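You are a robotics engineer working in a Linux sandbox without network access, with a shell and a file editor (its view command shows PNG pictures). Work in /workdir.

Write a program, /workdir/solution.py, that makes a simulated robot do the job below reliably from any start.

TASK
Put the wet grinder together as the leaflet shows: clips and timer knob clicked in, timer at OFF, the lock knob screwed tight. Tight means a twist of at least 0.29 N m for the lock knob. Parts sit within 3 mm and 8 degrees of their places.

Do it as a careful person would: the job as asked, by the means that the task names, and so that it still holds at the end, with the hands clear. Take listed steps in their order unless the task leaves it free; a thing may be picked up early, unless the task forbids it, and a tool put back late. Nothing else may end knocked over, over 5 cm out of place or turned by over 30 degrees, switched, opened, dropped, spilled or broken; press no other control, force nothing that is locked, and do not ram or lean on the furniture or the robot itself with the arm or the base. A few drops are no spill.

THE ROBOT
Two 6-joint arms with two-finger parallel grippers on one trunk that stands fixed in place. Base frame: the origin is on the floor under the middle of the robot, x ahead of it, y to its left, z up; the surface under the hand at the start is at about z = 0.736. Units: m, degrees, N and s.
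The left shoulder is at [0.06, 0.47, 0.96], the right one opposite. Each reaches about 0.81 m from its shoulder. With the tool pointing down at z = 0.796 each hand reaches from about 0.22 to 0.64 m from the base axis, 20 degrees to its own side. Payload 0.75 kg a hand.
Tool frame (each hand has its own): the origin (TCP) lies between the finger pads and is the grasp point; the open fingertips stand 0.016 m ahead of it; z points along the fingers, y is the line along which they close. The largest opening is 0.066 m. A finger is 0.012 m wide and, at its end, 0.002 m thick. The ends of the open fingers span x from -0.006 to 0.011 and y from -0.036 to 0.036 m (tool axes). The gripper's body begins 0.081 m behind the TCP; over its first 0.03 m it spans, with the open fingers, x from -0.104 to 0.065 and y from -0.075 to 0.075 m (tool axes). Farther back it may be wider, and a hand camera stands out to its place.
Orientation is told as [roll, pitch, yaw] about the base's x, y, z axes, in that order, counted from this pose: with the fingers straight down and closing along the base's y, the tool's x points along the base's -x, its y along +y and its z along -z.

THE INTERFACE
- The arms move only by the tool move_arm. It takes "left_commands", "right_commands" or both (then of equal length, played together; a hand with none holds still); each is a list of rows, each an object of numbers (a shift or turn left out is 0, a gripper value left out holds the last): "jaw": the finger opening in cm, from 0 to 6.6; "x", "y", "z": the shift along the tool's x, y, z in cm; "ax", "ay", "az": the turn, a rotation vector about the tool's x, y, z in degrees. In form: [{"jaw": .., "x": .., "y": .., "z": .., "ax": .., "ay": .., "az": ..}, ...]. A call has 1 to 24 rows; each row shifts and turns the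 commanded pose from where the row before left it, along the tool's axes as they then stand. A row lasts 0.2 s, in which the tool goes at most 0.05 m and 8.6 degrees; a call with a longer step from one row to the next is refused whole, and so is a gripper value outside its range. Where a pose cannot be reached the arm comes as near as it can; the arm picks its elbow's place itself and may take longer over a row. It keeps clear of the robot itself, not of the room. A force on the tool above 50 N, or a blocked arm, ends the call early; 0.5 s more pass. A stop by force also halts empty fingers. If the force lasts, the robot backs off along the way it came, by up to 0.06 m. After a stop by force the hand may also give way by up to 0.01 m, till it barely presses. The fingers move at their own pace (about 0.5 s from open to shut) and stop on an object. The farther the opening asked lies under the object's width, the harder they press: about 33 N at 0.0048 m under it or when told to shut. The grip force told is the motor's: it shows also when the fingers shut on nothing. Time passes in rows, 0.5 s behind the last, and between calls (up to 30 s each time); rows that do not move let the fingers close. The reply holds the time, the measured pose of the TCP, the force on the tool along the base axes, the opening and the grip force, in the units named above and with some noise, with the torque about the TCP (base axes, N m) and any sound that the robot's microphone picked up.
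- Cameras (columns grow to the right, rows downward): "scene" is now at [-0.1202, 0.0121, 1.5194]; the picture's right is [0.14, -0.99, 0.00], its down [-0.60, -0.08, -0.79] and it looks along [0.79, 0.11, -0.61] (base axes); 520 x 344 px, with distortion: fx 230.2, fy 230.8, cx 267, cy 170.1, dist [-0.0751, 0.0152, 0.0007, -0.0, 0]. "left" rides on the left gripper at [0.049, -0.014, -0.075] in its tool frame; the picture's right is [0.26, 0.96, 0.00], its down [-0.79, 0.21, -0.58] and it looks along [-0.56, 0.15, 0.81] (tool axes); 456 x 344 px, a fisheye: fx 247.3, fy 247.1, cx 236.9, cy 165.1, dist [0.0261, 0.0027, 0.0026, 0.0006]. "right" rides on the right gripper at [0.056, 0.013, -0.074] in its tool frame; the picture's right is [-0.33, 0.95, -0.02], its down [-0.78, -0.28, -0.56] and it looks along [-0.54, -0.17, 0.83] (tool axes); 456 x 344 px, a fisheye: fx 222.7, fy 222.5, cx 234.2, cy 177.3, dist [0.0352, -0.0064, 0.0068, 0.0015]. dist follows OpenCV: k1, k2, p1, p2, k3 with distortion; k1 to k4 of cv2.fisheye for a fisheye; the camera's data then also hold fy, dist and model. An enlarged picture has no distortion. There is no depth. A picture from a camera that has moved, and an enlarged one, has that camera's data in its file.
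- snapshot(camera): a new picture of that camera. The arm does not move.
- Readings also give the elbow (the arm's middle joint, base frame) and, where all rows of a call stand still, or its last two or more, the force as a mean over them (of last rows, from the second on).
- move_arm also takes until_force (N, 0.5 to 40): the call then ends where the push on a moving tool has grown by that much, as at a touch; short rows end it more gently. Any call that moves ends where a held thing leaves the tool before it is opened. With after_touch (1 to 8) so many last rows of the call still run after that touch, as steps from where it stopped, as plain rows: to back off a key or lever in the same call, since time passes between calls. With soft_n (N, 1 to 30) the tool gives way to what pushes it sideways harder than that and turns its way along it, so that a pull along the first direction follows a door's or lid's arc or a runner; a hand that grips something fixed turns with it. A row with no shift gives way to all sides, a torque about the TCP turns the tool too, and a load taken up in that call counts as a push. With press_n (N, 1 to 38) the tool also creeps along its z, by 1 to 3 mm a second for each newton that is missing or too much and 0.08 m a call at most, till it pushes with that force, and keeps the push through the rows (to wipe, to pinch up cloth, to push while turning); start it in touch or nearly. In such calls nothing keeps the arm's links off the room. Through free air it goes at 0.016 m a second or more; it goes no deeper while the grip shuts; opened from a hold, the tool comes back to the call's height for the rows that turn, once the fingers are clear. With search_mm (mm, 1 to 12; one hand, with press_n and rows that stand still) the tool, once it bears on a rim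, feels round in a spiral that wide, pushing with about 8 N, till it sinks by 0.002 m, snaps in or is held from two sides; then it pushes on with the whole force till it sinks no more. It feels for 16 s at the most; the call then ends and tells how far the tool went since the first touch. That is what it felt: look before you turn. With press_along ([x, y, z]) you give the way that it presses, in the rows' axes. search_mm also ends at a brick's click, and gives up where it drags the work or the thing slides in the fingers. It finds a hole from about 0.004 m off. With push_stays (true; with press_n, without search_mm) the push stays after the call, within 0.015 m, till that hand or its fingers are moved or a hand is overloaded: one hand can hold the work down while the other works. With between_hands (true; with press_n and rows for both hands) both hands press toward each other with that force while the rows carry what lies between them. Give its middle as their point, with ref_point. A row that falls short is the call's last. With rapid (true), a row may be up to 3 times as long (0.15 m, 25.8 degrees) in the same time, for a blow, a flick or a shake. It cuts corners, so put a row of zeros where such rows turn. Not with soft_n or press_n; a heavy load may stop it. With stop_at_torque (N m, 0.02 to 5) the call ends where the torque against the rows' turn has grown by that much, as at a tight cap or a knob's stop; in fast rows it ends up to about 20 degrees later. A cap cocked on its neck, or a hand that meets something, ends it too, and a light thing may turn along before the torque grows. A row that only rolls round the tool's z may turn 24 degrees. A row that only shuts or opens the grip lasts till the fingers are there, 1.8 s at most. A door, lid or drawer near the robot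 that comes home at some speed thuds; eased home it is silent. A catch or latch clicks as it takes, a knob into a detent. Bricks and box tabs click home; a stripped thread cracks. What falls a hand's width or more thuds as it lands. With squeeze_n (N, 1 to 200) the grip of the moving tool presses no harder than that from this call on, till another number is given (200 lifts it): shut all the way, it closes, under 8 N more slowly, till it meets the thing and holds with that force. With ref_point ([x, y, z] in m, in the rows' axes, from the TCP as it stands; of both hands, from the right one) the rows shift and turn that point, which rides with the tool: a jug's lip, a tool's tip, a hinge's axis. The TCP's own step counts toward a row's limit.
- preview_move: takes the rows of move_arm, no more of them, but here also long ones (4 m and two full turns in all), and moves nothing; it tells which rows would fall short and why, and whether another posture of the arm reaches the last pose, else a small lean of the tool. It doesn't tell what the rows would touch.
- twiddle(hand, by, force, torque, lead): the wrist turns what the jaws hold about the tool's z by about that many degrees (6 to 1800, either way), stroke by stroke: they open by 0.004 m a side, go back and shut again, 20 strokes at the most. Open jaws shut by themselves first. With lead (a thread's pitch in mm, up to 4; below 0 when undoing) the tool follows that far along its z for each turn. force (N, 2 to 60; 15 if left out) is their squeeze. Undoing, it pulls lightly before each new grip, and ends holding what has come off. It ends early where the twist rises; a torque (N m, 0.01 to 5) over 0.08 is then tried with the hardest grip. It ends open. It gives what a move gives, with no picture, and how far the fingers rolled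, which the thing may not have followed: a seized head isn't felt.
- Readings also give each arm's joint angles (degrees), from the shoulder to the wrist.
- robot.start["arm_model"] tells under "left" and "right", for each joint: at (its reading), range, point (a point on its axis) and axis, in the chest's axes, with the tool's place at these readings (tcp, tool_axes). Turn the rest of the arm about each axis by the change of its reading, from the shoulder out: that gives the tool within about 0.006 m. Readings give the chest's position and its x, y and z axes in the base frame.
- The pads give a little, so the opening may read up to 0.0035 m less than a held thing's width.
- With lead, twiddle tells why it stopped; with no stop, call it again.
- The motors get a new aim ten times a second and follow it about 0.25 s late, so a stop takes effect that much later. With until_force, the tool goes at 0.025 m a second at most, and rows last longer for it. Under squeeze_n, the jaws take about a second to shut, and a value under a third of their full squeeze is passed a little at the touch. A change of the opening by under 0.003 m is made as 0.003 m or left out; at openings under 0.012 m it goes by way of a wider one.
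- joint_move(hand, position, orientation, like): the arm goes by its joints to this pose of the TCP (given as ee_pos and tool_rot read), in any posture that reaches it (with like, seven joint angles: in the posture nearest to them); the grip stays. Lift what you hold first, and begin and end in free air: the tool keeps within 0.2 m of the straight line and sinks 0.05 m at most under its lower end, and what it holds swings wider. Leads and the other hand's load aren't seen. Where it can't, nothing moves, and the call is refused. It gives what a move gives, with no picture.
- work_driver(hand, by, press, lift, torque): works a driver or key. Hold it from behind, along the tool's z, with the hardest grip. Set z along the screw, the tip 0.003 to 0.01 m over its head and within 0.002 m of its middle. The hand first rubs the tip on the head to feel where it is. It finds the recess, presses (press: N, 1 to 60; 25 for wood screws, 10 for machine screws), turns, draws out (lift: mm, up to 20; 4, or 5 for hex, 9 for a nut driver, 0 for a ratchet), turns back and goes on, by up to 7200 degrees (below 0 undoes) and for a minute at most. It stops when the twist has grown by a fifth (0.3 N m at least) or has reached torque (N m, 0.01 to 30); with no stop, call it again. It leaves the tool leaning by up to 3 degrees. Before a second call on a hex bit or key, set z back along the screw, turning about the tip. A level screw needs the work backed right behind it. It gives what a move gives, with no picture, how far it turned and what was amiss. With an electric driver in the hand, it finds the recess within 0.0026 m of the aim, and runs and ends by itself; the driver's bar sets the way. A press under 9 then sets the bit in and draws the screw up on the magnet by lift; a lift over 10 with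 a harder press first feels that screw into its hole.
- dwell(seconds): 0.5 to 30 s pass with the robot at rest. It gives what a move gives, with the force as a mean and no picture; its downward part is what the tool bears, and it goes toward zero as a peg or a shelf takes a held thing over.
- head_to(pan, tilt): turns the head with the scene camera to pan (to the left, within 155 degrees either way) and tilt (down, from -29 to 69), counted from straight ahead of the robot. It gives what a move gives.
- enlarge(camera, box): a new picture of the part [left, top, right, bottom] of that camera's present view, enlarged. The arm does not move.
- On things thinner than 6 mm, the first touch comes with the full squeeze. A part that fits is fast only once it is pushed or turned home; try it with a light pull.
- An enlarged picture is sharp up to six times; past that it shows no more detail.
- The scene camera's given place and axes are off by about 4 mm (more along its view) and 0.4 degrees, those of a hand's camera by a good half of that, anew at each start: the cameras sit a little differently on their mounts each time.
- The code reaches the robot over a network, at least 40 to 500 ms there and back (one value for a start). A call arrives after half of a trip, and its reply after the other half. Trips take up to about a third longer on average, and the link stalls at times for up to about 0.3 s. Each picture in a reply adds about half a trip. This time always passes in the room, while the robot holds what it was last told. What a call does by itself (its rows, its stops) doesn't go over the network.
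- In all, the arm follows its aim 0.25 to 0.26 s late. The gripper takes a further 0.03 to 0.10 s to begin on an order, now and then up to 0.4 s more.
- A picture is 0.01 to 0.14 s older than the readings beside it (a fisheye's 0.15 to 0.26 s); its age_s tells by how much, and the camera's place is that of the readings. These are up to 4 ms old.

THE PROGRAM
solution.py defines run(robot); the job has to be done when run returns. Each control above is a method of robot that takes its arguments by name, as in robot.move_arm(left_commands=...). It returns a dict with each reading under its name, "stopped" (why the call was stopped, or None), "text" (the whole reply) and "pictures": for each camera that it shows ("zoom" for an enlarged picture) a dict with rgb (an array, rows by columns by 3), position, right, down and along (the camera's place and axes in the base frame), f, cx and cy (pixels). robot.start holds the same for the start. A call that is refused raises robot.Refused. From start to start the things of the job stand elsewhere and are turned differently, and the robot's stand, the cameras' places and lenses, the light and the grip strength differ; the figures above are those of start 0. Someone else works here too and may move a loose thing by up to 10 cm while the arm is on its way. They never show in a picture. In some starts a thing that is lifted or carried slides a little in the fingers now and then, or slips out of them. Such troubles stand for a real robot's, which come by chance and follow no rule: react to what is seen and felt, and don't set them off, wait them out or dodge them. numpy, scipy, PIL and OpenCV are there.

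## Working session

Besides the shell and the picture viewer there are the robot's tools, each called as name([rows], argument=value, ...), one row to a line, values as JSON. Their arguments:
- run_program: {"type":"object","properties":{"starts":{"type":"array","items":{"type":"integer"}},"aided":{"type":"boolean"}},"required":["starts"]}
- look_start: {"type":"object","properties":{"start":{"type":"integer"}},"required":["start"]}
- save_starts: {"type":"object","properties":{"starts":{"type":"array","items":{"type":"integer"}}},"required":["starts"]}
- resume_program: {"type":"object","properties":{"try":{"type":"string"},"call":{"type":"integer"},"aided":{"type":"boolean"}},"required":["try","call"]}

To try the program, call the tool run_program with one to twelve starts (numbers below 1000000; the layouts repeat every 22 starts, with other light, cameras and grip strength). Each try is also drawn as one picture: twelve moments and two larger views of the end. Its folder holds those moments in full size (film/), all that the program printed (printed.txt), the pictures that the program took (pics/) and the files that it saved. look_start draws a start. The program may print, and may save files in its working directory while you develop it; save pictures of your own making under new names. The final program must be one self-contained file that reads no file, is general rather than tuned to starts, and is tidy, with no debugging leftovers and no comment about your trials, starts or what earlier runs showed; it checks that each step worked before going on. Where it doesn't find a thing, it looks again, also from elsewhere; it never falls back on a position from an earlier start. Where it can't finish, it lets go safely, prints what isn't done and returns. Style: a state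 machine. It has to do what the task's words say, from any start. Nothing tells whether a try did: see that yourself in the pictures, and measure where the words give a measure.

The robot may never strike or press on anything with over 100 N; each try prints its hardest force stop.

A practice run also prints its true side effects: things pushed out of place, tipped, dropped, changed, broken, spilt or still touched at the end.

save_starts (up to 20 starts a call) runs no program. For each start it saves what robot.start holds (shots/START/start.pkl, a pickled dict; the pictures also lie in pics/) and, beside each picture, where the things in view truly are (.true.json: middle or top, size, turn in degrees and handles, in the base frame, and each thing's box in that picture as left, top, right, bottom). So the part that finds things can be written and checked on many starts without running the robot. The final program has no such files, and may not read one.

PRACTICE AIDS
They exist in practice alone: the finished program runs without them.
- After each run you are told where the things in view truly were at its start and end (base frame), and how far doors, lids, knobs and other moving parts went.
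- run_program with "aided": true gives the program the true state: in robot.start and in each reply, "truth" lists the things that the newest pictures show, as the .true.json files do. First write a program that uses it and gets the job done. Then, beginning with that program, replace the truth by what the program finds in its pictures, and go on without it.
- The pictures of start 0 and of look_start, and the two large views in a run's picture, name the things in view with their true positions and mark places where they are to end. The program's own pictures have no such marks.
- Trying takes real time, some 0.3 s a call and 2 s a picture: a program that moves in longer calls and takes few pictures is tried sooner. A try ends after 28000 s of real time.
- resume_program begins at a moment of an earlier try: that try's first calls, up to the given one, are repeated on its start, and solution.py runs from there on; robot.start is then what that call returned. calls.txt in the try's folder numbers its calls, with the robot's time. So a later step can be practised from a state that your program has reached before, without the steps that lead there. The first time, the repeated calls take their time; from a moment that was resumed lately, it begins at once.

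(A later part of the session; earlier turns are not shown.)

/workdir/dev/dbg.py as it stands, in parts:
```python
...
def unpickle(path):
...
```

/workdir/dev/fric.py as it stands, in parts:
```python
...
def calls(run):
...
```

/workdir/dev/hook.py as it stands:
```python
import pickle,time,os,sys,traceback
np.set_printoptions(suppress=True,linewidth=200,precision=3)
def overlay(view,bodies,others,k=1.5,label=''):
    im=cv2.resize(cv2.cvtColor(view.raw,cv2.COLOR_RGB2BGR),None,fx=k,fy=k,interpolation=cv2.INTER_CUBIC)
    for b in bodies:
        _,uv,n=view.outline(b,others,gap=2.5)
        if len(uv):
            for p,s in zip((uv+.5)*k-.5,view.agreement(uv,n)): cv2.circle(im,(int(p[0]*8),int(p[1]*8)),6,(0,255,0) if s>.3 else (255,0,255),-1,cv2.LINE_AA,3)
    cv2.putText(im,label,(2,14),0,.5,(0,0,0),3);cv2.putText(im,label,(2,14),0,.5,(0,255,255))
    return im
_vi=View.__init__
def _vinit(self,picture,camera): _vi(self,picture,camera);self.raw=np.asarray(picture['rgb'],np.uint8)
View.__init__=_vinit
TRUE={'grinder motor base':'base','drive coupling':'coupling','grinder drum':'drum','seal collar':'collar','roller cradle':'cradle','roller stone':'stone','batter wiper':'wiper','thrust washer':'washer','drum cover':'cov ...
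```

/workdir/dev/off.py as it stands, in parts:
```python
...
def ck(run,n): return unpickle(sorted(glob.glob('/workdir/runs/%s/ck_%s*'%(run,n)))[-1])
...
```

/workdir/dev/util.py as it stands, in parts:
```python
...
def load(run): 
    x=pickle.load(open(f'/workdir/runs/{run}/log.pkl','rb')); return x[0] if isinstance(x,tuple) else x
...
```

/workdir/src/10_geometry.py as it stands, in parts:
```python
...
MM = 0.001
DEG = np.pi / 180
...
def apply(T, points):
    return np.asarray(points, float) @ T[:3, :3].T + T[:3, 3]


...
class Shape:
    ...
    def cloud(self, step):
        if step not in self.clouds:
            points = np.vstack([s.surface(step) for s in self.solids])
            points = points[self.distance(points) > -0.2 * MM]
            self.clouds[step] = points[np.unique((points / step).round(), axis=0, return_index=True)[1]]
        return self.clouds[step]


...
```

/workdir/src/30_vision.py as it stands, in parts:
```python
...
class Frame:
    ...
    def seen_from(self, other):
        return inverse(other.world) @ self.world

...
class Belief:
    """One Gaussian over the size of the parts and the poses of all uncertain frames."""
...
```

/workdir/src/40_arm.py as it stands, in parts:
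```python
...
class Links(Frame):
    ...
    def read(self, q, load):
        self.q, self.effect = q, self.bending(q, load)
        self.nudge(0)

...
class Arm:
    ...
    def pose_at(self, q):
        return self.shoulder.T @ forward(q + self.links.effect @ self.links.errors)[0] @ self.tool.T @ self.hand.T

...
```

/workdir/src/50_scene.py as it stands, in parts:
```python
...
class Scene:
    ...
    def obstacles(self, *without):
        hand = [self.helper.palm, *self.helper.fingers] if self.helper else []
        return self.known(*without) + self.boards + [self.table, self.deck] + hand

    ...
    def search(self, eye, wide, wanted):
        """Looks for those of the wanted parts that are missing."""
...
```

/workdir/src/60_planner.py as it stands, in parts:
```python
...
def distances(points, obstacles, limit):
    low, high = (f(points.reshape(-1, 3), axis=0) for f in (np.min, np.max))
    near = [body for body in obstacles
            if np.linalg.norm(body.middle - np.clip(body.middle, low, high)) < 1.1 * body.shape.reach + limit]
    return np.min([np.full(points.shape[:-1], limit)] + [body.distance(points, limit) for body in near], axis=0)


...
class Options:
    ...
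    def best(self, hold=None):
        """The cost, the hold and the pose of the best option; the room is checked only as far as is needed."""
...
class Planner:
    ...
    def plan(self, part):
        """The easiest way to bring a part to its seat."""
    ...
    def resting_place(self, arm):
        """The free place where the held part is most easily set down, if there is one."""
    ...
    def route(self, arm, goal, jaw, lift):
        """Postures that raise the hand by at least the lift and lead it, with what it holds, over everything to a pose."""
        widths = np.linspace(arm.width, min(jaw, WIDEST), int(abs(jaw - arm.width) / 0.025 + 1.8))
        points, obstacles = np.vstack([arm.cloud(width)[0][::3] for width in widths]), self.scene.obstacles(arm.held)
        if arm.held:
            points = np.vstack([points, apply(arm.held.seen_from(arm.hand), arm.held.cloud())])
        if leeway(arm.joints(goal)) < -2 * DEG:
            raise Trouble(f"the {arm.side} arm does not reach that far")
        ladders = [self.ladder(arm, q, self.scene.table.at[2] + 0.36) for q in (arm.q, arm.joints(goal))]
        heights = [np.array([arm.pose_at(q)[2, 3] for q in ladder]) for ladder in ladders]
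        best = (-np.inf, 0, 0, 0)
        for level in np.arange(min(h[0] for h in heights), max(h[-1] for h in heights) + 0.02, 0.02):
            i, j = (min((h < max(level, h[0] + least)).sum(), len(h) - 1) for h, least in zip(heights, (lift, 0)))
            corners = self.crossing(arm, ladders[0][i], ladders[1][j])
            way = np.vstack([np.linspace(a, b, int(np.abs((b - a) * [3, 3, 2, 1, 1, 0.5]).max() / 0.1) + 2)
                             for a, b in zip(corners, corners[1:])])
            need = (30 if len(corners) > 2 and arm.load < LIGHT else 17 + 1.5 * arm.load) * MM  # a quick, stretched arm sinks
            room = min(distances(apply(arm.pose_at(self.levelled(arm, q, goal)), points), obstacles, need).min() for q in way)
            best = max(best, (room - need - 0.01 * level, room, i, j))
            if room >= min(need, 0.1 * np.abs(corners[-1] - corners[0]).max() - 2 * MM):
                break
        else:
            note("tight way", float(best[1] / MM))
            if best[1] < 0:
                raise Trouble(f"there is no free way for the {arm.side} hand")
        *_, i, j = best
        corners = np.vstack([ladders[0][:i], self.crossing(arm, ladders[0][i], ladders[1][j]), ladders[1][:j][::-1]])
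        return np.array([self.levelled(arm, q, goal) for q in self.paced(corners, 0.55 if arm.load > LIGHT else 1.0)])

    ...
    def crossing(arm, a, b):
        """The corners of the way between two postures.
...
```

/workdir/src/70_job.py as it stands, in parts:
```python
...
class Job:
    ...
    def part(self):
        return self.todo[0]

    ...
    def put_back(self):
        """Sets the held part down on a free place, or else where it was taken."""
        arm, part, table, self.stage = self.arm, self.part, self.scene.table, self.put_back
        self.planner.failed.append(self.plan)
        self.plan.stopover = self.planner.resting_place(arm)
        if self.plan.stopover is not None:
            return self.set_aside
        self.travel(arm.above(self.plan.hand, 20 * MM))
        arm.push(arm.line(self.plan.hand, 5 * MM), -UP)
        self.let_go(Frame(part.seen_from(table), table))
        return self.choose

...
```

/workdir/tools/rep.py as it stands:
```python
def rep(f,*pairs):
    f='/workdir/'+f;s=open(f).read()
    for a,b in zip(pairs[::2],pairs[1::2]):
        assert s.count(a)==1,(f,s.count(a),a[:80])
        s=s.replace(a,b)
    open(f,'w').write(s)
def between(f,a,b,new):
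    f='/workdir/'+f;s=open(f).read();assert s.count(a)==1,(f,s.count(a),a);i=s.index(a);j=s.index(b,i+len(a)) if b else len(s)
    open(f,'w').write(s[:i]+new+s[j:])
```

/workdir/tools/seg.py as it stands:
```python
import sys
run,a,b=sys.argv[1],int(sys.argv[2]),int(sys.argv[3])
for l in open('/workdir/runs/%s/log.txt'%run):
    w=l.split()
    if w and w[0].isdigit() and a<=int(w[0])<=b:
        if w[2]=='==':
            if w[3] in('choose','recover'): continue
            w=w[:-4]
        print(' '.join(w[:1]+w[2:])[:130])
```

```bash
cd /workdir && python tools/full.py 086_start220 143 193 | cut -c1-150; python tools/seg.py 086_start220 180 200 | cut -c1-120 | tail -22; cat tools/full.py; grep -H -B3 "TROUBLE.*\(blocked\|limit\)" runs/086_start239/log.txt runs/08[2-5]*/log.txt | grep -E "==|TROUBLE" | cut -c1-150
```

```text
143 move_ r 22 t 327.8 q [31.8 42.1 73.7 -0.7 42.1 74.7] lag [ 0.1  0.2 -0.  -0.4  0.5  0.4] F [4.2, 3.1, 4.6]  time_s: 327.8
145 move_ r 2 t 329.7 q [31.8 43.3 74.  -0.1 40.4 73.9] lag [-0.2  0.2  0.2 -0.1  0.1  0.3] F [5.2, 2.6, 5.0]  time_s: 329.7
146 move_ r 4 t 331.2 q [31.8 47.  74.5 -0.1 36.5 73.4] lag [-0.2  0.3  0.3 -0.   0.2  0. ] F [0.8, 0.2, 4.8]  time_s: 331.2
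147 move_ r 1 t 333.0 q [31.8 47.  74.4  0.  36.4 73.4] lag [-0.2  0.3  0.2  0.1  0.1  0. ] F [-12.0, -8.8, 5.2]  time_s: 333.0
148 move_ r 4 t 334.6 q [31.8 47.4 65.4 -0.9 52.  74.3] lag [-0.1  2.6  1.3 -0.1 -0.1  0.1] F [-11.1, -7.5, -9.9]  time_s: 334.6
149 move_ r 24 t 338.4 q [32.4 49.8 28.2 -1.6 93.2 71.5] lag [-11.2   8.3   1.8  -0.1  -3.9  44.3] F [6.7, 5.0, 1.7] STOP time_s: 338.4
151 joint r 0 t 340.8 q [32.4 50.2 28.4 -1.6 93.1 71.4] lag [-0.1  2.7  0.9 -0.  -0.  -0.1] F [8.7, 5.9, -4.7]  time_s: 340.8
152 move_ r 24 t 342.3 q [32.4 50.2 27.7 -1.7 93.4 71.4] lag [-14.2   5.    0.1  -0.2  -4.7  56.1] F [8.7, 6.0, 1.7] STOP time_s: 342.3
154 joint r 0 t 344.8 q [32.5 50.2 27.6 -1.7 93.7 71.4] lag [ 0.   2.3  0.5 -0.   0.4 -0.1] F [-14.4, -9.3, -12.1]  time_s: 344.8
155 move_ r 24 t 346.2 q [32.4 50.2 29.6 -1.7 92.4 71.4] lag [-12.5   9.5  -4.   -0.2  -1.5  49.7] F [-29.5, -17.6, -13.2] STOP time_s: 346.2
157 joint r 0 t 348.6 q [32.4 50.3 29.3 -1.7 92.7 71.4] lag [-0.   2.4  0.4  0.   0.4 -0. ] F [-22.4, -14.4, -14.5]  time_s: 348.6
158 move_ r 24 t 350.3 q [32.4 50.3 29.2 -1.8 93.2 71.4] lag [-12.4   9.7  -4.4  -0.2  -1.3  49.2] F [4.1, 3.7, 0.2] STOP time_s: 350.3
160 joint r 0 t 353.2 q [32.4 50.3 29.2 -1.8 93.3 71.4] lag [-0.   2.3  0.7  0.   0.2 -0. ] F [-6.8, -4.3, -9.4]  time_s: 353.2
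161 move_ r 24 t 355.2 q [35.8 50.3 28.  -2.5 93.6 74.1] lag [-29.4   0.8  -0.3   6.2   2.  -19.6] F [9.7, 7.6, 2.2] STOP time_s: 355.2
163 joint r 0 t 358.0 q [35.7 50.3 28.2 -2.5 93.4 74.1] lag [-0.2  2.3  0.9 -0.  -0.1 -0.1] F [19.3, 12.6, 0.4]  time_s: 358.0
164 move_ r 24 t 359.7 q [35.8 50.3 27.9 -2.5 93.  74.2] lag [-29.4   0.7  -4.5   5.8   4.6 -19.8] F [5.3, 4.1, 0.5] STOP time_s: 359.7
166 joint r 0 t 362.6 q [35.8 50.3 28.4 -2.5 92.8 74.2] lag [-0.   2.3  1.1  0.  -0.1 -0. ] F [13.5, 9.8, -1.6]  time_s: 362.6
167 move_ r 24 t 364.4 q [35.8 50.3 27.3 -2.5 93.9 74.2] lag [-29.4   0.7 -13.3   6.2  13.  -20.7] F [8.9, 6.3, 1.5] STOP time_s: 364.4
169 joint r 0 t 367.3 q [35.8 50.3 27.  -2.6 94.3 74.2] lag [-0.1  2.3  0.3 -0.1  0.5 -0. ] F [0.7, -0.6, -4.8]  time_s: 367.3
170 move_ r 24 t 368.7 q [35.8 50.3 28.4 -2.4 93.3 74.2] lag [-29.4   0.7 -12.2   6.4  12.5 -20.7] F [6.5, 4.0, 1.4] STOP time_s: 368.7
172 joint r 0 t 371.7 q [35.8 50.3 28.6 -2.4 93.4 74.2] lag [0.  2.3 0.9 0.  0.2 0. ] F [-10.6, -7.1, -10.4]  time_s: 371.7
173 move_ r 24 t 373.2 q [35.8 50.3 27.7 -2.4 93.6 74.2] lag [-29.4   0.7  -4.7   5.9   5.2 -19.8] F [5.6, 4.7, 0.4] STOP time_s: 373.2
175 joint r 0 t 376.2 q [35.8 50.3 27.9 -2.4 93.6 74.2] lag [-0.   2.3  0.8  0.   0.1 -0. ] F [19.4, 14.3, 0.5]  time_s: 376.2
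176 move_ r 24 t 377.8 q [36.2 50.3 28.  -2.6 93.1 74.7] lag [-29.    0.7  -8.5   5.7   8.2 -19.7] F [2.0, 0.7, -1.0] STOP time_s: 377.8
178 joint r 0 t 380.6 q [36.2 50.3 28.2 -2.6 93.3 74.7] lag [-0.1  2.3  0.9  0.   0.3 -0. ] F [-0.5, 0.0, -6.9]  time_s: 380.6
179 move_ r 24 t 382.4 q [36.5 50.3 28.3 -2.8 91.9 75. ] lag [-28.7   0.8  -0.    5.9   0.4 -18.7] F [-3.6, -2.7, -5.4] STOP time_s: 382.4
181 joint r 0 t 385.5 q [36.4 50.3 28.2 -2.7 92.1 75. ] lag [-0.1  2.3  0.5  0.1  0.2 -0.1] F [16.8, 12.3, 1.2]  time_s: 385.5
182 move_ r 24 t 387.2 q [36.4 50.6 27.9 -2.6 92.3 75.1] lag [-28.8   1.   -4.7   6.    4.  -18.9] F [-10.5, -7.8, -6.7] STOP time_s: 387.2
184 joint r 0 t 390.2 q [36.4 50.6 27.5 -2.6 92.8 75.1] lag [-0.1  2.3  0.2 -0.   0.5 -0. ] F [-21.9, -16.8, -14.2]  time_s: 390.2
185 move_ r 24 t 392.0 q [36.4 50.6 27.4 -2.5 92.7 75.1] lag [-29.3   0.6 -18.7  12.7  -3.8  17.6] F [-6.7, -5.4, -4.5] STOP time_s: 392.0
187 joint r 0 t 394.8 q [36.4 50.6 27.3 -2.5 93.  75.1] lag [-0.   2.3  0.6  0.   0.4 -0. ] F [-10.5, -5.4, -10.5]  time_s: 394.8
188 move_ r 24 t 396.8 q [36.6 50.6 27.8 -2.7 92.6 74.8] lag [-29.1   0.6 -18.3  12.5  -3.9  17.3] F [8.1, 5.6, 0.9] STOP time_s: 396.8
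189 joint r 0 t 397.9 q [36.6 50.6 27.9 -2.6 92.5 74.8] lag [-0.1  2.3  0.8  0.1 -0.  -0. ] F [17.8, 11.8, -0.1]  time_s: 397.9
190 move_ r 16 t 401.9 q [36.6 50.4 49.9 -2.6 70.5 75.1] lag [-0.1  1.  -0.3  0.2  0.5 -0.2] F [13.4, 8.2, 8.3]  time_s: 401.9
191 move_ r 1 t 403.5 q [36.6 50.4 50.1 -2.6 70.4 75.1] lag [-0.1  1.  -0.1  0.2  0.4 -0.2] F [16.0, 11.5, 3.0]  time_s: 403.5
192 move_ r 20 t 408.5 q [  9.5 -31.  114.5  -1.6  98.6  10.5] lag [ 0.6  1.  -0.3 -0.2 -0.2  0.8] F [10.1, 3.5, 5.6]  time_s: 408.5
193 joint r 0 t 409.5 q [  9.  -31.  114.7  -1.6  98.7  10. ] lag [ 0.  -0.  -0.2  0.   0.   0.1] F [0.8, 2.8, 5.7]  time_s: 409.5
180 look 3 base:0.79/180 crad:0.60/379
180 == put_back stone
180 == set_aside stone
182 TROUBLE the right arm was stopped: stopped in row 4 (right hand): the force on the tool passed its limit at 50 N (th
183 look 3 base:0.78/180 crad:0.60/379
183 == put_back stone
183 == set_aside stone
185 TROUBLE the right arm was stopped: stopped in row 6 (right hand): the force on the tool passed its limit at 50 N (th
186 look 3 base:0.79/180 crad:0.60/379
186 == put_back stone
186 == set_aside stone
188 TROUBLE the right arm was stopped: stopped in row 7 (right hand): the force on the tool passed its limit at 50 N (th
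188 == give_up stone
191 == finish stone
import sys
exec(open('/workdir/dev/off.py').read())
L=pickle.load(open('/workdir/runs/%s/calls.pkl'%sys.argv[1],'rb'));aim={}
a,b=int(sys.argv[2]),int(sys.argv[3])
for n,k,kw,r in L:
    if k not in('joint_move','move_arm'): continue
    s=kw.get('hand') or ('left' if 'left_commands' in kw else 'right');sg=1 if s=='left' else -1;root=pose((.06,sg*.47,.96))
    Q=np.array(r[s+'_joint angles'])[[0,1,3,4,5,6]]*[-sg,1,1,-sg,1,-sg]
    if k=='joint_move': aim[s]=pose(kw['position'],Rotation.from_euler('xyz',kw['orientation'],degrees=True).as_matrix()@FINGERS_DOWN)
    elif s in aim:
        for w in kw[s+'_commands']: aim[s]=aim[s]@pose([w.get(c,0)/100 for c in 'xyz'],rotation(np.radians([w.get('a'+c,0) for c in 'xyz'])))
    if a<=n<=b and s in aim:
        A=np.degrees(backward(inverse(root)@aim[s]))
        print(n,k[:5],s[0],len(kw.get(s+'_commands',[])),'t',r['time_s'],'q',Q,'lag',(Q-A).round(1),'F',r[s+'_contact_force'],'STOP' if r['stopped'] else '',r['text'].splitlines()[0][:100])
runs/086_start239/log.txt:86 165s TROUBLE the left arm was stopped: stopped in row 15 (left hand): the arm was blocked; the commanded pose is now the 
runs/082_start155/log.txt:89 181s TROUBLE the left arm was stopped: stopped in row 18 (left hand): the force on the tool passed its limit at 50 N (the
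runs/083_start194/log.txt:90 166s TROUBLE the left arm was stopped: stopped in row 14 (left hand): the arm was blocked; the commanded pose is now the 
runs/083_start195/log.txt:87 163s TROUBLE the left arm was stopped: stopped in row 11 (left hand): the arm was blocked; the commanded pose is now the 
runs/084_start198/log.txt:81 150s TROUBLE the left arm was stopped: stopped in row 9 (left hand): the arm was blocked; the commanded pose is now the m
runs/084_start203/log.txt-393 786s == put_back wiper cpu 182 mem 485
runs/084_start203/log.txt-393 786s == set_aside wiper cpu 183 mem 485
runs/084_start203/log.txt:394 796s TROUBLE the right arm was stopped: stopped in row 24 (right hand): the arm was blocked (hand on something outside);
runs/084_start203/log.txt-395 796s == put_back wiper cpu 186 mem 518
runs/084_start203/log.txt-395 796s == set_aside wiper cpu 187 mem 518
runs/084_start203/log.txt:397 802s TROUBLE the right arm was stopped: stopped in row 10 (right hand): the force on the tool passed its limit at 50 N (
```

```bash
cd /workdir && cat > /tmp/a.py <<'E'
exec(open('/workdir/dev/off.py').read())
Belief.observe=_ob
class Halt(Exception): pass
def show(J):
    arm=J.arm;sc=J.scene
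    def follow(way,**k):
        hp=apply(arm.held.seen_from(arm.hand),arm.held.cloud());obs=sc.obstacles(arm.held)
        print('from',(arm.q/DEG).round(1),arm.spent)
        for i,q in enumerate(way):
            T=arm.pose_at(q);print(i,(q/DEG).round(1),T[:3,3].round(3),round(distances(apply(T,hp),obs,.05).min()*1000))
        raise Halt
    arm.follow=follow
    st=getattr(J,J.now)
    try:
        while 1: st=st()
    except Halt: pass
J=ck(sys.argv[1],sys.argv[2]);print(J.scene.base.at,J.part.seat.at);show(J)
E
python /tmp/a.py 086_start220 148_carry; python - <<'E'
import pickle
for n,k,kw,r in pickle.load(open('/workdir/runs/086_start220/calls.pkl','rb')):
    if n in(149,): print(r['text'][:1500])
E
```

```text
[0.446 0.01  0.734] [ 0.421 -0.025  0.87 ]
from [31.8 47.4 65.4 -0.9 52.  74.3] True
0 [31.8 47.4 63.4 -1.  55.  74.4] [ 0.564 -0.152  0.82 ] 19
1 [31.8 47.5 59.5 -1.  60.9 74.5] [ 0.564 -0.152  0.838] 23
2 [31.8 47.5 54.7 -1.1 67.5 74.6] [ 0.564 -0.152  0.86 ] 29
3 [31.8 47.5 50.1 -1.2 73.1 74.7] [ 0.565 -0.152  0.883] 43
4 [31.8 47.5 45.7 -1.2 78.2 74.8] [ 0.565 -0.152  0.905] 50
5 [31.8 47.5 41.4 -1.2 82.6 74.8] [ 0.565 -0.152  0.928] 50
6 [31.8 47.5 37.  -1.2 86.6 74.9] [ 0.565 -0.152  0.951] 50
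7 [31.8 47.5 32.7 -1.2 90.1 74.9] [ 0.565 -0.152  0.974] 50
8 [31.8 47.4 28.6 -1.2 92.9 74.9] [ 0.564 -0.152  0.997] 50
9 [31.8 45.7 27.6 -1.1 93.2 74.9] [ 0.564 -0.152  1.02 ] 50
10 [32.6 45.5 27.6 -1.2 93.4 71.7] [ 0.559 -0.146  1.022] 50
11 [33.4 45.5 27.6 -1.2 93.7 68.3] [ 0.553 -0.139  1.022] 50
12 [34.3 45.5 27.6 -1.2 94.  64.9] [ 0.547 -0.133  1.022] 50
13 [35.1 45.4 27.6 -1.2 94.2 61.5] [ 0.542 -0.126  1.022] 50
14 [35.9 45.4 27.6 -1.2 94.5 58.1] [ 0.536 -0.12   1.022] 50
15 [36.8 45.3 27.6 -1.2 94.8 54.7] [ 0.53  -0.114  1.022] 50
16 [37.6 45.3 27.6 -1.2 95.1 51.3] [ 0.524 -0.107  1.023] 50
17 [38.4 45.3 27.6 -1.2 95.3 47.9] [ 0.518 -0.101  1.023] 50
18 [39.3 45.2 27.6 -1.3 95.6 44.5] [ 0.511 -0.095  1.023] 50
19 [40.1 45.2 27.6 -1.3 95.9 41.1] [ 0.505 -0.09   1.023] 50
20 [40.9 45.2 27.6 -1.3 96.2 37.7] [ 0.499 -0.084  1.023] 50
21 [41.8 45.1 27.6 -1.3 96.4 34.2] [ 0.493 -0.078  1.023] 50
22 [42.6 45.1 27.6 -1.3 96.7 30.8] [ 0.486 -0.073  1.024] 50
23 [43.4 45.  27.6 -1.3 97.  27.4] [ 0.48  -0.067  1.024] 50
24 [44.3 45.  27.5 -1.3 97.3 24. ] [ 0.473 -0.062  1.024] 50
25 [45.1 45.  27.5 -1.4 97.5 20.6] [ 0.466 -0.057  1.024] 45
26 [45.9 44.9 27.5 -1.4 97.8 17.2] [ 0.46  -0.052  1.024] 41
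27 [46.8 44.9 27.5 -1.4 98.1 13.8] [ 0.453 -0.046  1.024] 39
28 [47.6 44.8 27.5 -1.4 98.4 10.4] [ 0.446 -0.042  1.025] 37
29 [48.4 44.8 27.5 -1.4 98.6  7. ] [ 0.439 -0.037  1.025] 37
30 [49.3 44.8 27.5 -1.4 98.9  3.6] [ 0.432 -0.032  1.025] 37
31 [50.1 44.7 27.5 -1.4 99.2  0.2] [ 0.425 -0.027  1.025] 36
32 [50.6 44.7 27.5 -1.4 99.4 -1.8] [ 0.421 -0.025  1.025] 37
33 [50.6 44.7 27.5 -1.4 99.4 -1.8] [ 0.421 -0.025  1.025] 37
34 [50.6 44.7 27.5 -1.4 99.4 -1.8] [ 0.421 -0.025  1.025] 37
35 [50.6 44.7 27.5 -1.4 99.4 -1.8] [ 0.421 -0.025  1.025] 37
36 [50.6 45.6 27.6 -1.5 99.6 -1.8] [ 0.421 -0.025  1.016] 28
37 [50.6 47.6 28.2 -1.5 99.5 -1.8] [ 0.422 -0.024  0.993] 17
38 [50.6 47.5 31.9 -1.5 96.9 -1.8] [ 0.422 -0.024  0.974] 10
39 [50.6 47.4 33.7 -1.5 95.5 -1.8] [ 0.422 -0.024  0.965] 10
40 [50.6 47.4 33.7 -1.5 95.5 -1.8] [ 0.422 -0.024  0.965] 10
time_s: 338.4
left_ee_pos: [0.2514, 0.4369, 1.0773]
left_tool_rot: [-0.7, -1.2, 4.0]
left_contact_force: [0.0, -2.5, -0.7]
left_moment: [0.07, 0.03, 0.01]
left_gripper_width: 0.0311
left_grip_force: 0.0
left_joint angles: [9.4, -32.1, 0.0, 116.1, 0.4, 94.7, 13.4]
left_elbow: [-0.0471, 0.4879, 1.246]
right_ee_pos: [0.5623, -0.1575, 0.9732]
right_tool_rot: [7.9, -4.3, -39.6]
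right_contact_force: [6.7, 5.0, 1.7]
right_moment: [-0.22, 0.43, 0.05]
right_gripper_width: 0.0549
right_grip_force: 32.6
right_joint angles: [32.4, 49.8, 0.0, 28.2, -1.6, 93.2, 71.5]
right_elbow: [0.286, -0.3269, 1.1082]
right joints allow a turn about the tool's z of: [100.0, -240.0]
chest position: [0.0002, 0.0, 0.9601]
chest axes: [[1.0, 0.0, -0.0001], [0.0, 1.0, 0.0], [0.0001, 0.0, 1.0]]
head pan, tilt: [-0.1, 46.9]
stops so far: 1
stopped in row 13 (right hand): the arm was blocked; the commanded pose is now the measured one
```

```bash
cd /workdir && cat > /tmp/b.py <<'E'
exec(open('/workdir/dev/off.py').read())
Belief.observe=_ob
class Halt(Exception): pass
def note(*w): pass
out=[]
for f in sorted(glob.glob('/workdir/runs/0[78]*/ck_*_carry_stone.pkl')):
    d=f.split('/')[3];n=int(re.search(r'ck_(\d+)',f)[1])
    try: J=unpickle(f)
    except Exception as e: continue
    arm=J.arm
    if J.setbacks or not arm.held: continue
    log=open('/workdir/runs/%s/log.txt'%d).read()
    tr=[m for m in re.findall(r'^(\d+) \d+s TROUBLE (.*)',log,re.M) if n<int(m[0])<=n+8]
    def follow(way,**k):
        out.append((way[:,2].min()/DEG,d,n,arm.side[0],arm.q[1]/DEG,(arm.q[1]-way[:,1].min())/DEG,way[-1,2]/DEG,J.plan.stopover is not None,tr[0][1][45:85] if tr else ''));raise Halt
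    arm.follow=follow;st=J.carry
    try:
        while 1: st=st()
    except Halt: pass
    except Exception as e: print(d,n,repr(e)[:80])
print(len(out))
for o in sorted(out):
    if o[0]<33 or o[5]>.5 or o[-1]: print('q3min %.1f %s %d %s q2 %.1f up %.1f q3end %.1f %s %s'%o)
E
python /tmp/b.py
```

```text
156
q3min 27.5 086_start220 148 r q2 47.4 up 2.7 q3end 33.7 False (right hand): the arm was blocked; the c
q3min 27.6 077_start118 191 r q2 47.1 up 2.0 q3end 50.2 True 
q3min 27.7 076_start110 150 r q2 47.0 up 1.0 q3end 34.3 False 
q3min 27.7 084_start198 202 r q2 48.4 up 2.6 q3end 31.8 False 
q3min 27.7 073_start82 175 r q2 47.7 up 2.1 q3end 36.6 False (right hand): the force on the tool pass
q3min 27.7 079_start132 138 r q2 47.4 up 2.7 q3end 33.8 False 
q3min 28.6 078_start125 234 r q2 46.6 up -0.0 q3end 51.9 True 
q3min 28.6 074_start86 204 r q2 45.9 up -0.0 q3end 37.3 False 
q3min 28.9 085_start213 267 r q2 47.1 up -0.0 q3end 52.6 True 
q3min 29.2 079_start130 196 r q2 45.6 up -0.0 q3end 38.1 False 
q3min 29.2 076_start112 148 r q2 45.4 up -0.0 q3end 37.7 False 
q3min 29.9 085_start214 151 r q2 42.4 up -0.0 q3end 41.5 False 
q3min 29.9 079_start136 198 l q2 49.8 up -0.1 q3end 29.9 False 
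q3min 30.0 073_start82 149 r q2 42.6 up -0.0 q3end 40.8 False 
q3min 30.3 084_start200 145 r q2 44.6 up -0.0 q3end 39.1 False 
q3min 30.4 076_start108 221 r q2 44.9 up -0.0 q3end 39.0 False 
q3min 31.2 084_start206 193 r q2 45.3 up -0.0 q3end 52.6 True 
q3min 31.4 071_start80 160 r q2 42.9 up -0.0 q3end 40.2 False 
q3min 31.6 085_start214 172 r q2 45.6 up -0.0 q3end 39.0 False 
q3min 31.8 082_start152 170 r q2 44.4 up -0.0 q3end 39.9 False 
q3min 32.6 082_start168 140 r q2 42.5 up -0.0 q3end 41.4 False 
q3min 32.9 085_start212 171 r q2 42.3 up -0.0 q3end 40.4 False 
q3min 38.1 085_start209 188 r q2 35.9 up -0.0 q3end 40.8 False right hand): the held thing left the too
q3min 54.8 074_start107 188 r q2 31.4 up -0.0 q3end 60.5 False right hand): the held thing left the too
```

```bash
cd /workdir && cat > /tmp/e.py <<'E'
from rep import rep
rep('src/60_planner.py',
'''            corners = self.crossing(arm, ladders[0][i], ladders[1][j])
            way = ''','''            corners = self.crossing(arm, ladders[0][i], ladders[1][j])
            if arm.held and arm.spent and best[1] > 8 * MM and corners[:, 1].min() < arm.q[1] - 0.3 * DEG:
                break
            way = ''')
rep('src/70_job.py',
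'''        arm, part, table, self.stage = self.arm, self.part, self.scene.table, self.put_back
        self.planner.failed.append(self.plan)
        self.plan.stopover = self.planner.resting_place(arm)
''','''        arm, part, table = self.arm, self.part, self.scene.table
        again, self.stage = self.stage == self.put_back, self.put_back
        self.planner.failed.append(self.plan)
        self.plan.stopover = None if again and self.retries % 2 else self.planner.resting_place(arm)
''')
E
PYTHONPATH=tools python /tmp/e.py; python /tmp/a.py 086_start220 148_carry | awk 'NR%2==0';  python /tmp/b.py | head -12; cat > /tmp/x1.py <<'E'
RESUME='/workdir/runs/086_start220/ck_148_carry_stone.pkl'
STOP=lambda s,p:p=='clip'
E
python tools/build.py dev/hook.py dev/dbg.py /tmp/x1.py
```

```text
from [31.8 47.4 65.4 -0.9 52.  74.3] True
1 [31.8 47.5 59.6 -1.  60.8 74.5] [ 0.564 -0.152  0.837] 23
3 [31.8 47.5 50.4 -1.2 72.8 74.7] [ 0.565 -0.152  0.881] 42
5 [31.8 47.4 41.8 -1.2 82.2 74.8] [ 0.565 -0.152  0.926] 50
7 [31.8 47.5 33.2 -1.2 89.6 74.9] [ 0.565 -0.152  0.971] 50
9 [32.7 47.6 29.  -1.2 92.9 71.3] [ 0.558 -0.145  0.992] 50
11 [34.3 47.6 28.9 -1.2 93.6 64.6] [ 0.547 -0.132  0.992] 47
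13 [36.  47.6 28.8 -1.2 94.2 57.9] [ 0.536 -0.119  0.992] 38
15 [37.6 47.6 28.7 -1.3 94.8 51.2] [ 0.524 -0.107  0.993] 38
17 [39.3 47.6 28.5 -1.3 95.5 44.5] [ 0.512 -0.095  0.993] 38
19 [40.9 47.6 28.4 -1.3 96.1 37.8] [ 0.5   -0.084  0.993] 38
21 [42.5 47.6 28.3 -1.3 96.7 31.2] [ 0.487 -0.073  0.993] 38
23 [44.2 47.6 28.2 -1.4 97.4 24.5] [ 0.474 -0.062  0.994] 38
25 [45.8 47.6 28.  -1.4 98.  17.8] [ 0.461 -0.052  0.994] 30
27 [47.4 47.6 27.9 -1.4 98.6 11.1] [ 0.448 -0.042  0.995] 20
29 [49.1 47.6 27.8 -1.4 99.3  4.4] [ 0.434 -0.033  0.995] 15
31 [50.6 47.6 27.7 -1.5 99.8 -1.8] [ 0.422 -0.024  0.995] 17
33 [50.6 47.6 27.7 -1.5 99.8 -1.8] [ 0.422 -0.024  0.995] 17
35 [50.6 47.6 28.3 -1.5 99.4 -1.8] [ 0.422 -0.024  0.992] 17
37 [50.6 47.4 33.7 -1.5 95.5 -1.8] [ 0.422 -0.024  0.965] 10
156
q3min 27.7 086_start220 148 r q2 47.4 up -0.0 q3end 33.7 False (right hand): the arm was blocked; the c
q3min 27.8 079_start132 138 r q2 47.4 up -0.0 q3end 33.8 False 
q3min 28.3 076_start110 150 r q2 47.0 up -0.0 q3end 34.3 False 
q3min 28.6 078_start125 234 r q2 46.6 up -0.0 q3end 51.9 True 
q3min 28.6 074_start86 204 r q2 45.9 up -0.0 q3end 37.3 False 
q3min 28.9 085_start213 267 r q2 47.1 up -0.0 q3end 52.6 True 
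q3min 29.0 084_start198 202 r q2 48.4 up -0.0 q3end 31.8 False 
q3min 29.0 073_start82 175 r q2 47.7 up -0.0 q3end 36.6 False (right hand): the force on the tool pass
q3min 29.2 079_start130 196 r q2 45.6 up -0.0 q3end 38.1 False 
q3min 29.2 076_start112 148 r q2 45.4 up -0.0 q3end 37.7 False 
q3min 29.3 077_start118 191 r q2 47.1 up -0.0 q3end 50.2 True 
2922 lines, longest 320
```

resume_program(try="086_start220", call=148)

```text
start 220: the program ran to its end; ended at 471 s after 58 calls; force stops 1, the hardest at 50 N; side effects: the hand isn't clear of wg stone1; picture: runs/087_start220/film.png
truly, at the start (base frame, m): grinder motor base middle [0.596, 0.03, 0.845], turned -89.0 degrees; drive coupling middle [0.418, -0.153, 0.751], turned 49.0 degrees; grinder drum middle [0.5, 0.331, 0.791], turned 11.0 degrees; seal collar middle [0.384, -0.247, 0.75], turned -4.0 degrees; roller cradle middle [0.687, -0.236, 0.778], turned 76.0 degrees; roller stone middle [0.563, -0.152, 0.774], turned -42.0 degrees; batter wiper middle [0.704, -0.355, 0.767], turned 80.0 degrees; roller stone middle [0.557, -0.284, 0.773], turned 85.0 degrees; batter wiper middle [0.514, -0.353, 0.767], turned 113.0 degrees; thrust washer middle [0.4, -0.288, 0.75], turned -83.0 degrees; drum cover middle [0.767, 0.286, 0.759], turned -15.0 degrees; axle clip middle [0.44, -0.21, 0.75], turned 93.0 degrees; axle clip middle [0.478, -0.256, 0.75], turned -153.0 degrees; lock knob middle [0.419, -0.365, 0.76], turned -104.0 degrees; timer knob middle [0.45, -0.307, 0.758], turned 152.0 degrees; parts board middle [0.558, -0.279, 0.743], turned -93.0 degrees
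truly, at the end (base frame, m): grinder motor base middle [0.424, 0.008, 0.845], turned -94.0 degrees; grinder drum middle [0.445, 0.006, 0.875], turned -2.0 degrees; seal collar middle [0.445, 0.007, 0.883], turned 1.0 degrees; roller cradle middle [0.446, 0.006, 0.883], turned -139.0 degrees; roller stone middle [0.483, 0.037, 0.871], turned -140.0 degrees; batter wiper middle [0.704, -0.355, 0.767], turned 80.0 degrees; roller stone middle [0.412, -0.023, 0.871], turned 41.0 degrees; batter wiper middle [0.514, -0.353, 0.767], turned 113.0 degrees; pressure sleeve middle [0.635, 0.436, 0.756], turned 179.0 degrees; thrust washer middle [0.4, -0.288, 0.75], turned -83.0 degrees; drum cover middle [0.767, 0.286, 0.759], turned -15.0 degrees; axle clip middle [0.439, -0.21, 0.75], turned 94.0 degrees; axle clip middle [0.478, -0.256, 0.75], turned -150.0 degrees; lock knob middle [0.419, -0.365, 0.76], turned -104.0 degrees; timer knob middle [0.45, -0.307, 0.758], turned 152.0 degrees; parts board middle [0.558, -0.279, 0.743], turned -93.0 degrees
the right arm was stopped: stopped in row 16 (right hand): the force on the tool passed its limit at 50 N (the readings are from after the stop); the commanded pose is now the measured one
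left: ['clip']
```

```bash
cd /workdir && python tools/seg.py 087_start220 148 206 | grep -v " look " | cut -c1-150; python - <<'E'
import pickle
for n,k,kw,r in pickle.load(open('/workdir/runs/087_start220/calls.pkl','rb')):
    if k in('move_arm','joint_move') and n<165: print(n,k,len(kw.get('right_commands',[])),r['right_joint angles'],r['right_contact_force'],(r['stopped'] or '')[:30])
E
```

```text
148 == carry stone
149 TROUBLE the right arm was stopped: stopped in row 16 (right hand): the force on the tool passed its limit at 50 N (the reading
150 == carry stone
153 == align stone
154 held [115.9, 70.6, -39.7, 98.1]
154 align [2.3, 0.7, -41.5, -0.6, 0.7, 0.6] [0.818, 0.004, 0.442, 0.031, 0.619, 0.232]
156 held [100.4, 41.6, -96.8, 79.9]
156 align [-0.4, -1.4, 2.2, -0.4, 0.1, -0.1] [0.816, -0.06, 0.336, -0.138, 0.576, 0.321]
158 == insert stone
159 insert 0 [0.6, -0.3, -7.0] [4.9, 4.5, 0.7]
160 insert 0 [0.331, 0.613, -0.225] [20.9, 25.1, -3.1]
160 == release stone
164 seated stone True [-0.332, 0.321, 0.01, 0.0, 0.197, -0.252]
164 == tick_off stone
164 plan stone right 5.7 17.0 False 165.0
164 == turn_cradle stone
164 stroke left 165.0 135.0 34.9
172 at grip [1.7, 1.4, 0.9]
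173 width 24.1 25.4
177 turned -76.2
177 plan stone right 4.3 17.0 False 30.0
177 == turn_cradle stone
177 stroke left 30.0 30.0 24.6
181 at grip [-0.677, 0.181, -0.509]
182 width 23.4 25.4
186 turned -45.6
186 plan stone right 3.1 17.0 False 0.0
186 == pick stone
192 at grip [-0.9, 0.2, -0.1]
193 width 55.3 56.2
194 == carry stone
196 == align stone
197 held [101.7, 34.5, 3.1, 82.2]
197 align [-1.2, -0.9, -49.0, -1.7, 0.8, 0.0] [-0.425, -0.058, -0.305, -0.127, 0.44, -0.026]
199 held [96.9, 40.4, -96.3, 77.5]
199 align [-1.2, 0.1, -0.2, -0.2, 0.2, 0.2] [-0.375, -0.107, -0.288, -0.272, 0.435, 0.031]
200 == insert stone
201 insert 0 [-0.4, -0.7, -4.9] [3.2, 4.3, 2.3]
202 insert 0 [-0.2, -0.0, -5.4] [8.3, 10.3, 8.8]
202 == release stone
206 seated stone True [0.52, -0.041, 0.008, 0.002, -0.351, 0.224]
206 == tick_off stone
149 move_arm 24 [35.8, 49.9, 0.0, 29.3, -1.6, 93.9, 59.0] [8.2, 6.5, 0.9] stopped in row 16 (right hand)
151 joint_move 0 [35.7, 50.0, 0.0, 29.5, -1.6, 93.8, 58.9] [16.1, 11.7, -0.6] 
152 move_arm 24 [50.8, 50.3, 0.0, 29.0, -1.6, 99.5, -1.6] [-7.1, -9.8, -6.2] 
153 move_arm 1 [50.8, 50.4, 0.0, 29.2, -1.6, 99.4, -1.6] [-0.9, -2.0, -3.1] 
155 move_arm 5 [50.7, 50.9, 0.0, 36.6, -1.4, 92.4, -2.4] [3.4, 4.0, 1.2] 
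157 move_arm 8 [50.7, 51.0, 0.0, 36.5, -1.4, 92.7, -2.4] [5.7, 7.4, -13.0] 
158 move_arm 8 [50.7, 51.1, 0.0, 36.1, -1.8, 93.3, -2.5] [3.9, 2.9, -13.2] 
159 move_arm 6 [50.7, 51.7, 0.0, 39.4, -1.7, 89.7, -2.4] [4.9, 4.5, 0.7] 
160 move_arm 4 [50.7, 46.5, 0.0, 51.7, -1.6, 77.9, -2.4] [20.9, 25.1, -3.1] 
161 move_arm 2 [50.7, 46.3, 0.0, 52.0, -1.6, 77.6, -2.3] [5.3, 7.2, -3.4] 
162 move_arm 1 [50.7, 46.3, 0.0, 52.0, -1.6, 77.4, -2.3] [15.0, 18.5, 2.1] 
163 move_arm 4 [50.7, 45.1, 0.0, 47.3, -1.6, 83.1, -2.4] [-2.2, -2.8, -8.8] 
```

```bash
cd /workdir; awk '/plan wiper/{f=1} /plan sleeve|stroke/{f=f} /tick_off wiper/{c++} c<2&&f' runs/086_start238/log.txt | sed 's/cpu.*//' | grep -v -E "  look|choose" | cut -c1-150 | head -90
```

```text
261 474s plan wiper right 2.1 0.28 False 30.0
261 474s == turn_cradle wiper 
261 474s stroke right 30.0 30.0 15.3
265 488s at grip [-0.4, -0.9, -1.2]
266 489s width 23.8 25.7
270 494s turned 29.8
270 494s plan wiper right 0.813 0.279 False 0.0
270 494s == pick wiper 
276 508s at grip [1.2, -0.1, 1.9]
277 509s width 19.4 20.4
278 510s == carry wiper 
280 520s == align wiper 
281 520s held [156.7]
281 520s align [-6.3, -2.1, -36.0, -0.7, 2.3, 0.3] [-0.4, -0.1, -1.0, -0.7, 0.3, 0.3]
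283 524s held [152.9]
283 524s align [0.086, 0.152, 0.183, 0.064, 0.01, -0.159] [-0.4, -0.1, -1.2, -0.9, 0.3, 0.3]
283 524s == insert wiper 
284 527s insert 0 [0.7, -0.7, 6.7] [-1.1, 0.1, 15.6]
285 528s == align wiper 
286 528s held [148.7]
286 528s align [-0.0, 2.3, 3.3, 0.3, -0.7, -1.5] [-0.3, -0.0, -1.3, -0.7, 0.1, 0.2]
289 532s == insert wiper 
290 534s insert 0 [0.1, -0.5, 6.7] [6.5, 11.5, 20.0]
291 535s == align wiper 
292 535s held [150.8]
292 535s align [-0.4, 2.6, 1.3, 0.1, -0.3, -1.5] [-0.3, -0.1, -1.3, -0.5, 0.1, 0.3]
295 539s == insert wiper 
296 541s insert 0 [0.2, -0.7, 6.9] [9.3, 15.8, 24.0]
297 542s TROUBLE the wiper does not go into its place
297 542s == recover wiper 
298 542s == align wiper 
299 542s held [150.6]
299 542s align [-1.9, -0.3, 0.9, 0.6, -0.0, -0.7] [-0.3, -0.0, -1.4, -0.7, 0.1, 0.3]
300 546s == insert wiper 
301 548s insert 0 [-0.7, -1.3, -8.1] [-2.6, -2.1, 3.4]
302 549s insert 0 [0.8, -0.8, -2.0] [10.7, 17.2, 18.3]
302 549s == release wiper 
303 549s held [99.4, 52.9, 35.0, 79.6]
307 555s seated wiper True [0.0, -0.1, 0.0, 0.0, 0.4, -1.0]
307 555s == tick_off wiper 
307 555s plan wiper right 1.0 25.1 False 0.0
307 555s == pick wiper 
314 575s at grip [1.3, 1.2, 1.4]
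315 576s width 19.4 20.4
316 577s == carry wiper 
318 588s == align wiper 
319 588s held [95.0, 68.7, 35.8, 77.8]
319 588s align [4.6, 3.3, -29.6, 0.0, -0.5, -0.9] [0.7, 0.1, 0.7, 0.3, -1.0, -0.0]
321 594s held [101.8, 78.0, 45.7, 82.8]
321 594s align [-0.9, 2.2, 2.9, 0.3, 0.9, -0.0] [0.8, 0.1, 0.9, 0.4, -0.0, 0.0]
323 600s == insert wiper 
324 602s insert 0 [0.8, 1.3, 6.6] [8.7, 17.5, 20.0]
325 603s == align wiper 
326 603s held [108.7, 75.0, 46.8, 88.8]
326 603s align [0.3, -0.3, 3.2, 0.2, 0.5, 0.6] [0.9, 0.1, 1.0, 0.4, 0.4, 0.1]
327 608s == insert wiper 
328 610s insert 0 [1.7, 0.2, 6.3] [7.3, 13.2, 16.7]
329 612s == align wiper 
330 612s held [103.0, 69.8, 35.4, 82.8]
330 612s align [0.0, 1.4, 1.1, 0.0, 0.3, 0.2] [1.0, 0.1, 0.8, 0.5, 0.4, 0.2]
333 619s == insert wiper 
334 621s insert 0 [1.4, 0.8, 7.1] [8.7, 17.5, 20.3]
335 622s TROUBLE the wiper does not go into its place
335 622s == recover wiper 
336 622s == align wiper 
337 622s held [107.6, 80.8, 45.6, 86.7]
337 622s align [-0.6, -0.7, 1.0, 0.2, -0.1, 0.6] [0.739, 0.128, 0.745, 0.416, -0.481, 0.09]
337 622s == insert wiper 
338 629s insert 0 [-0.5, -1.4, -4.8] [10.1, 16.0, 4.3]
339 631s insert 0 [0.4, -0.8, -0.9] [5.7, 8.5, 10.3]
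339 631s == release wiper 
340 631s held [124.6, 96.2, 85.5, 105.2]
344 637s seated wiper True [0.16, -0.04, -0.013, -0.112, 0.131, -0.153]
```

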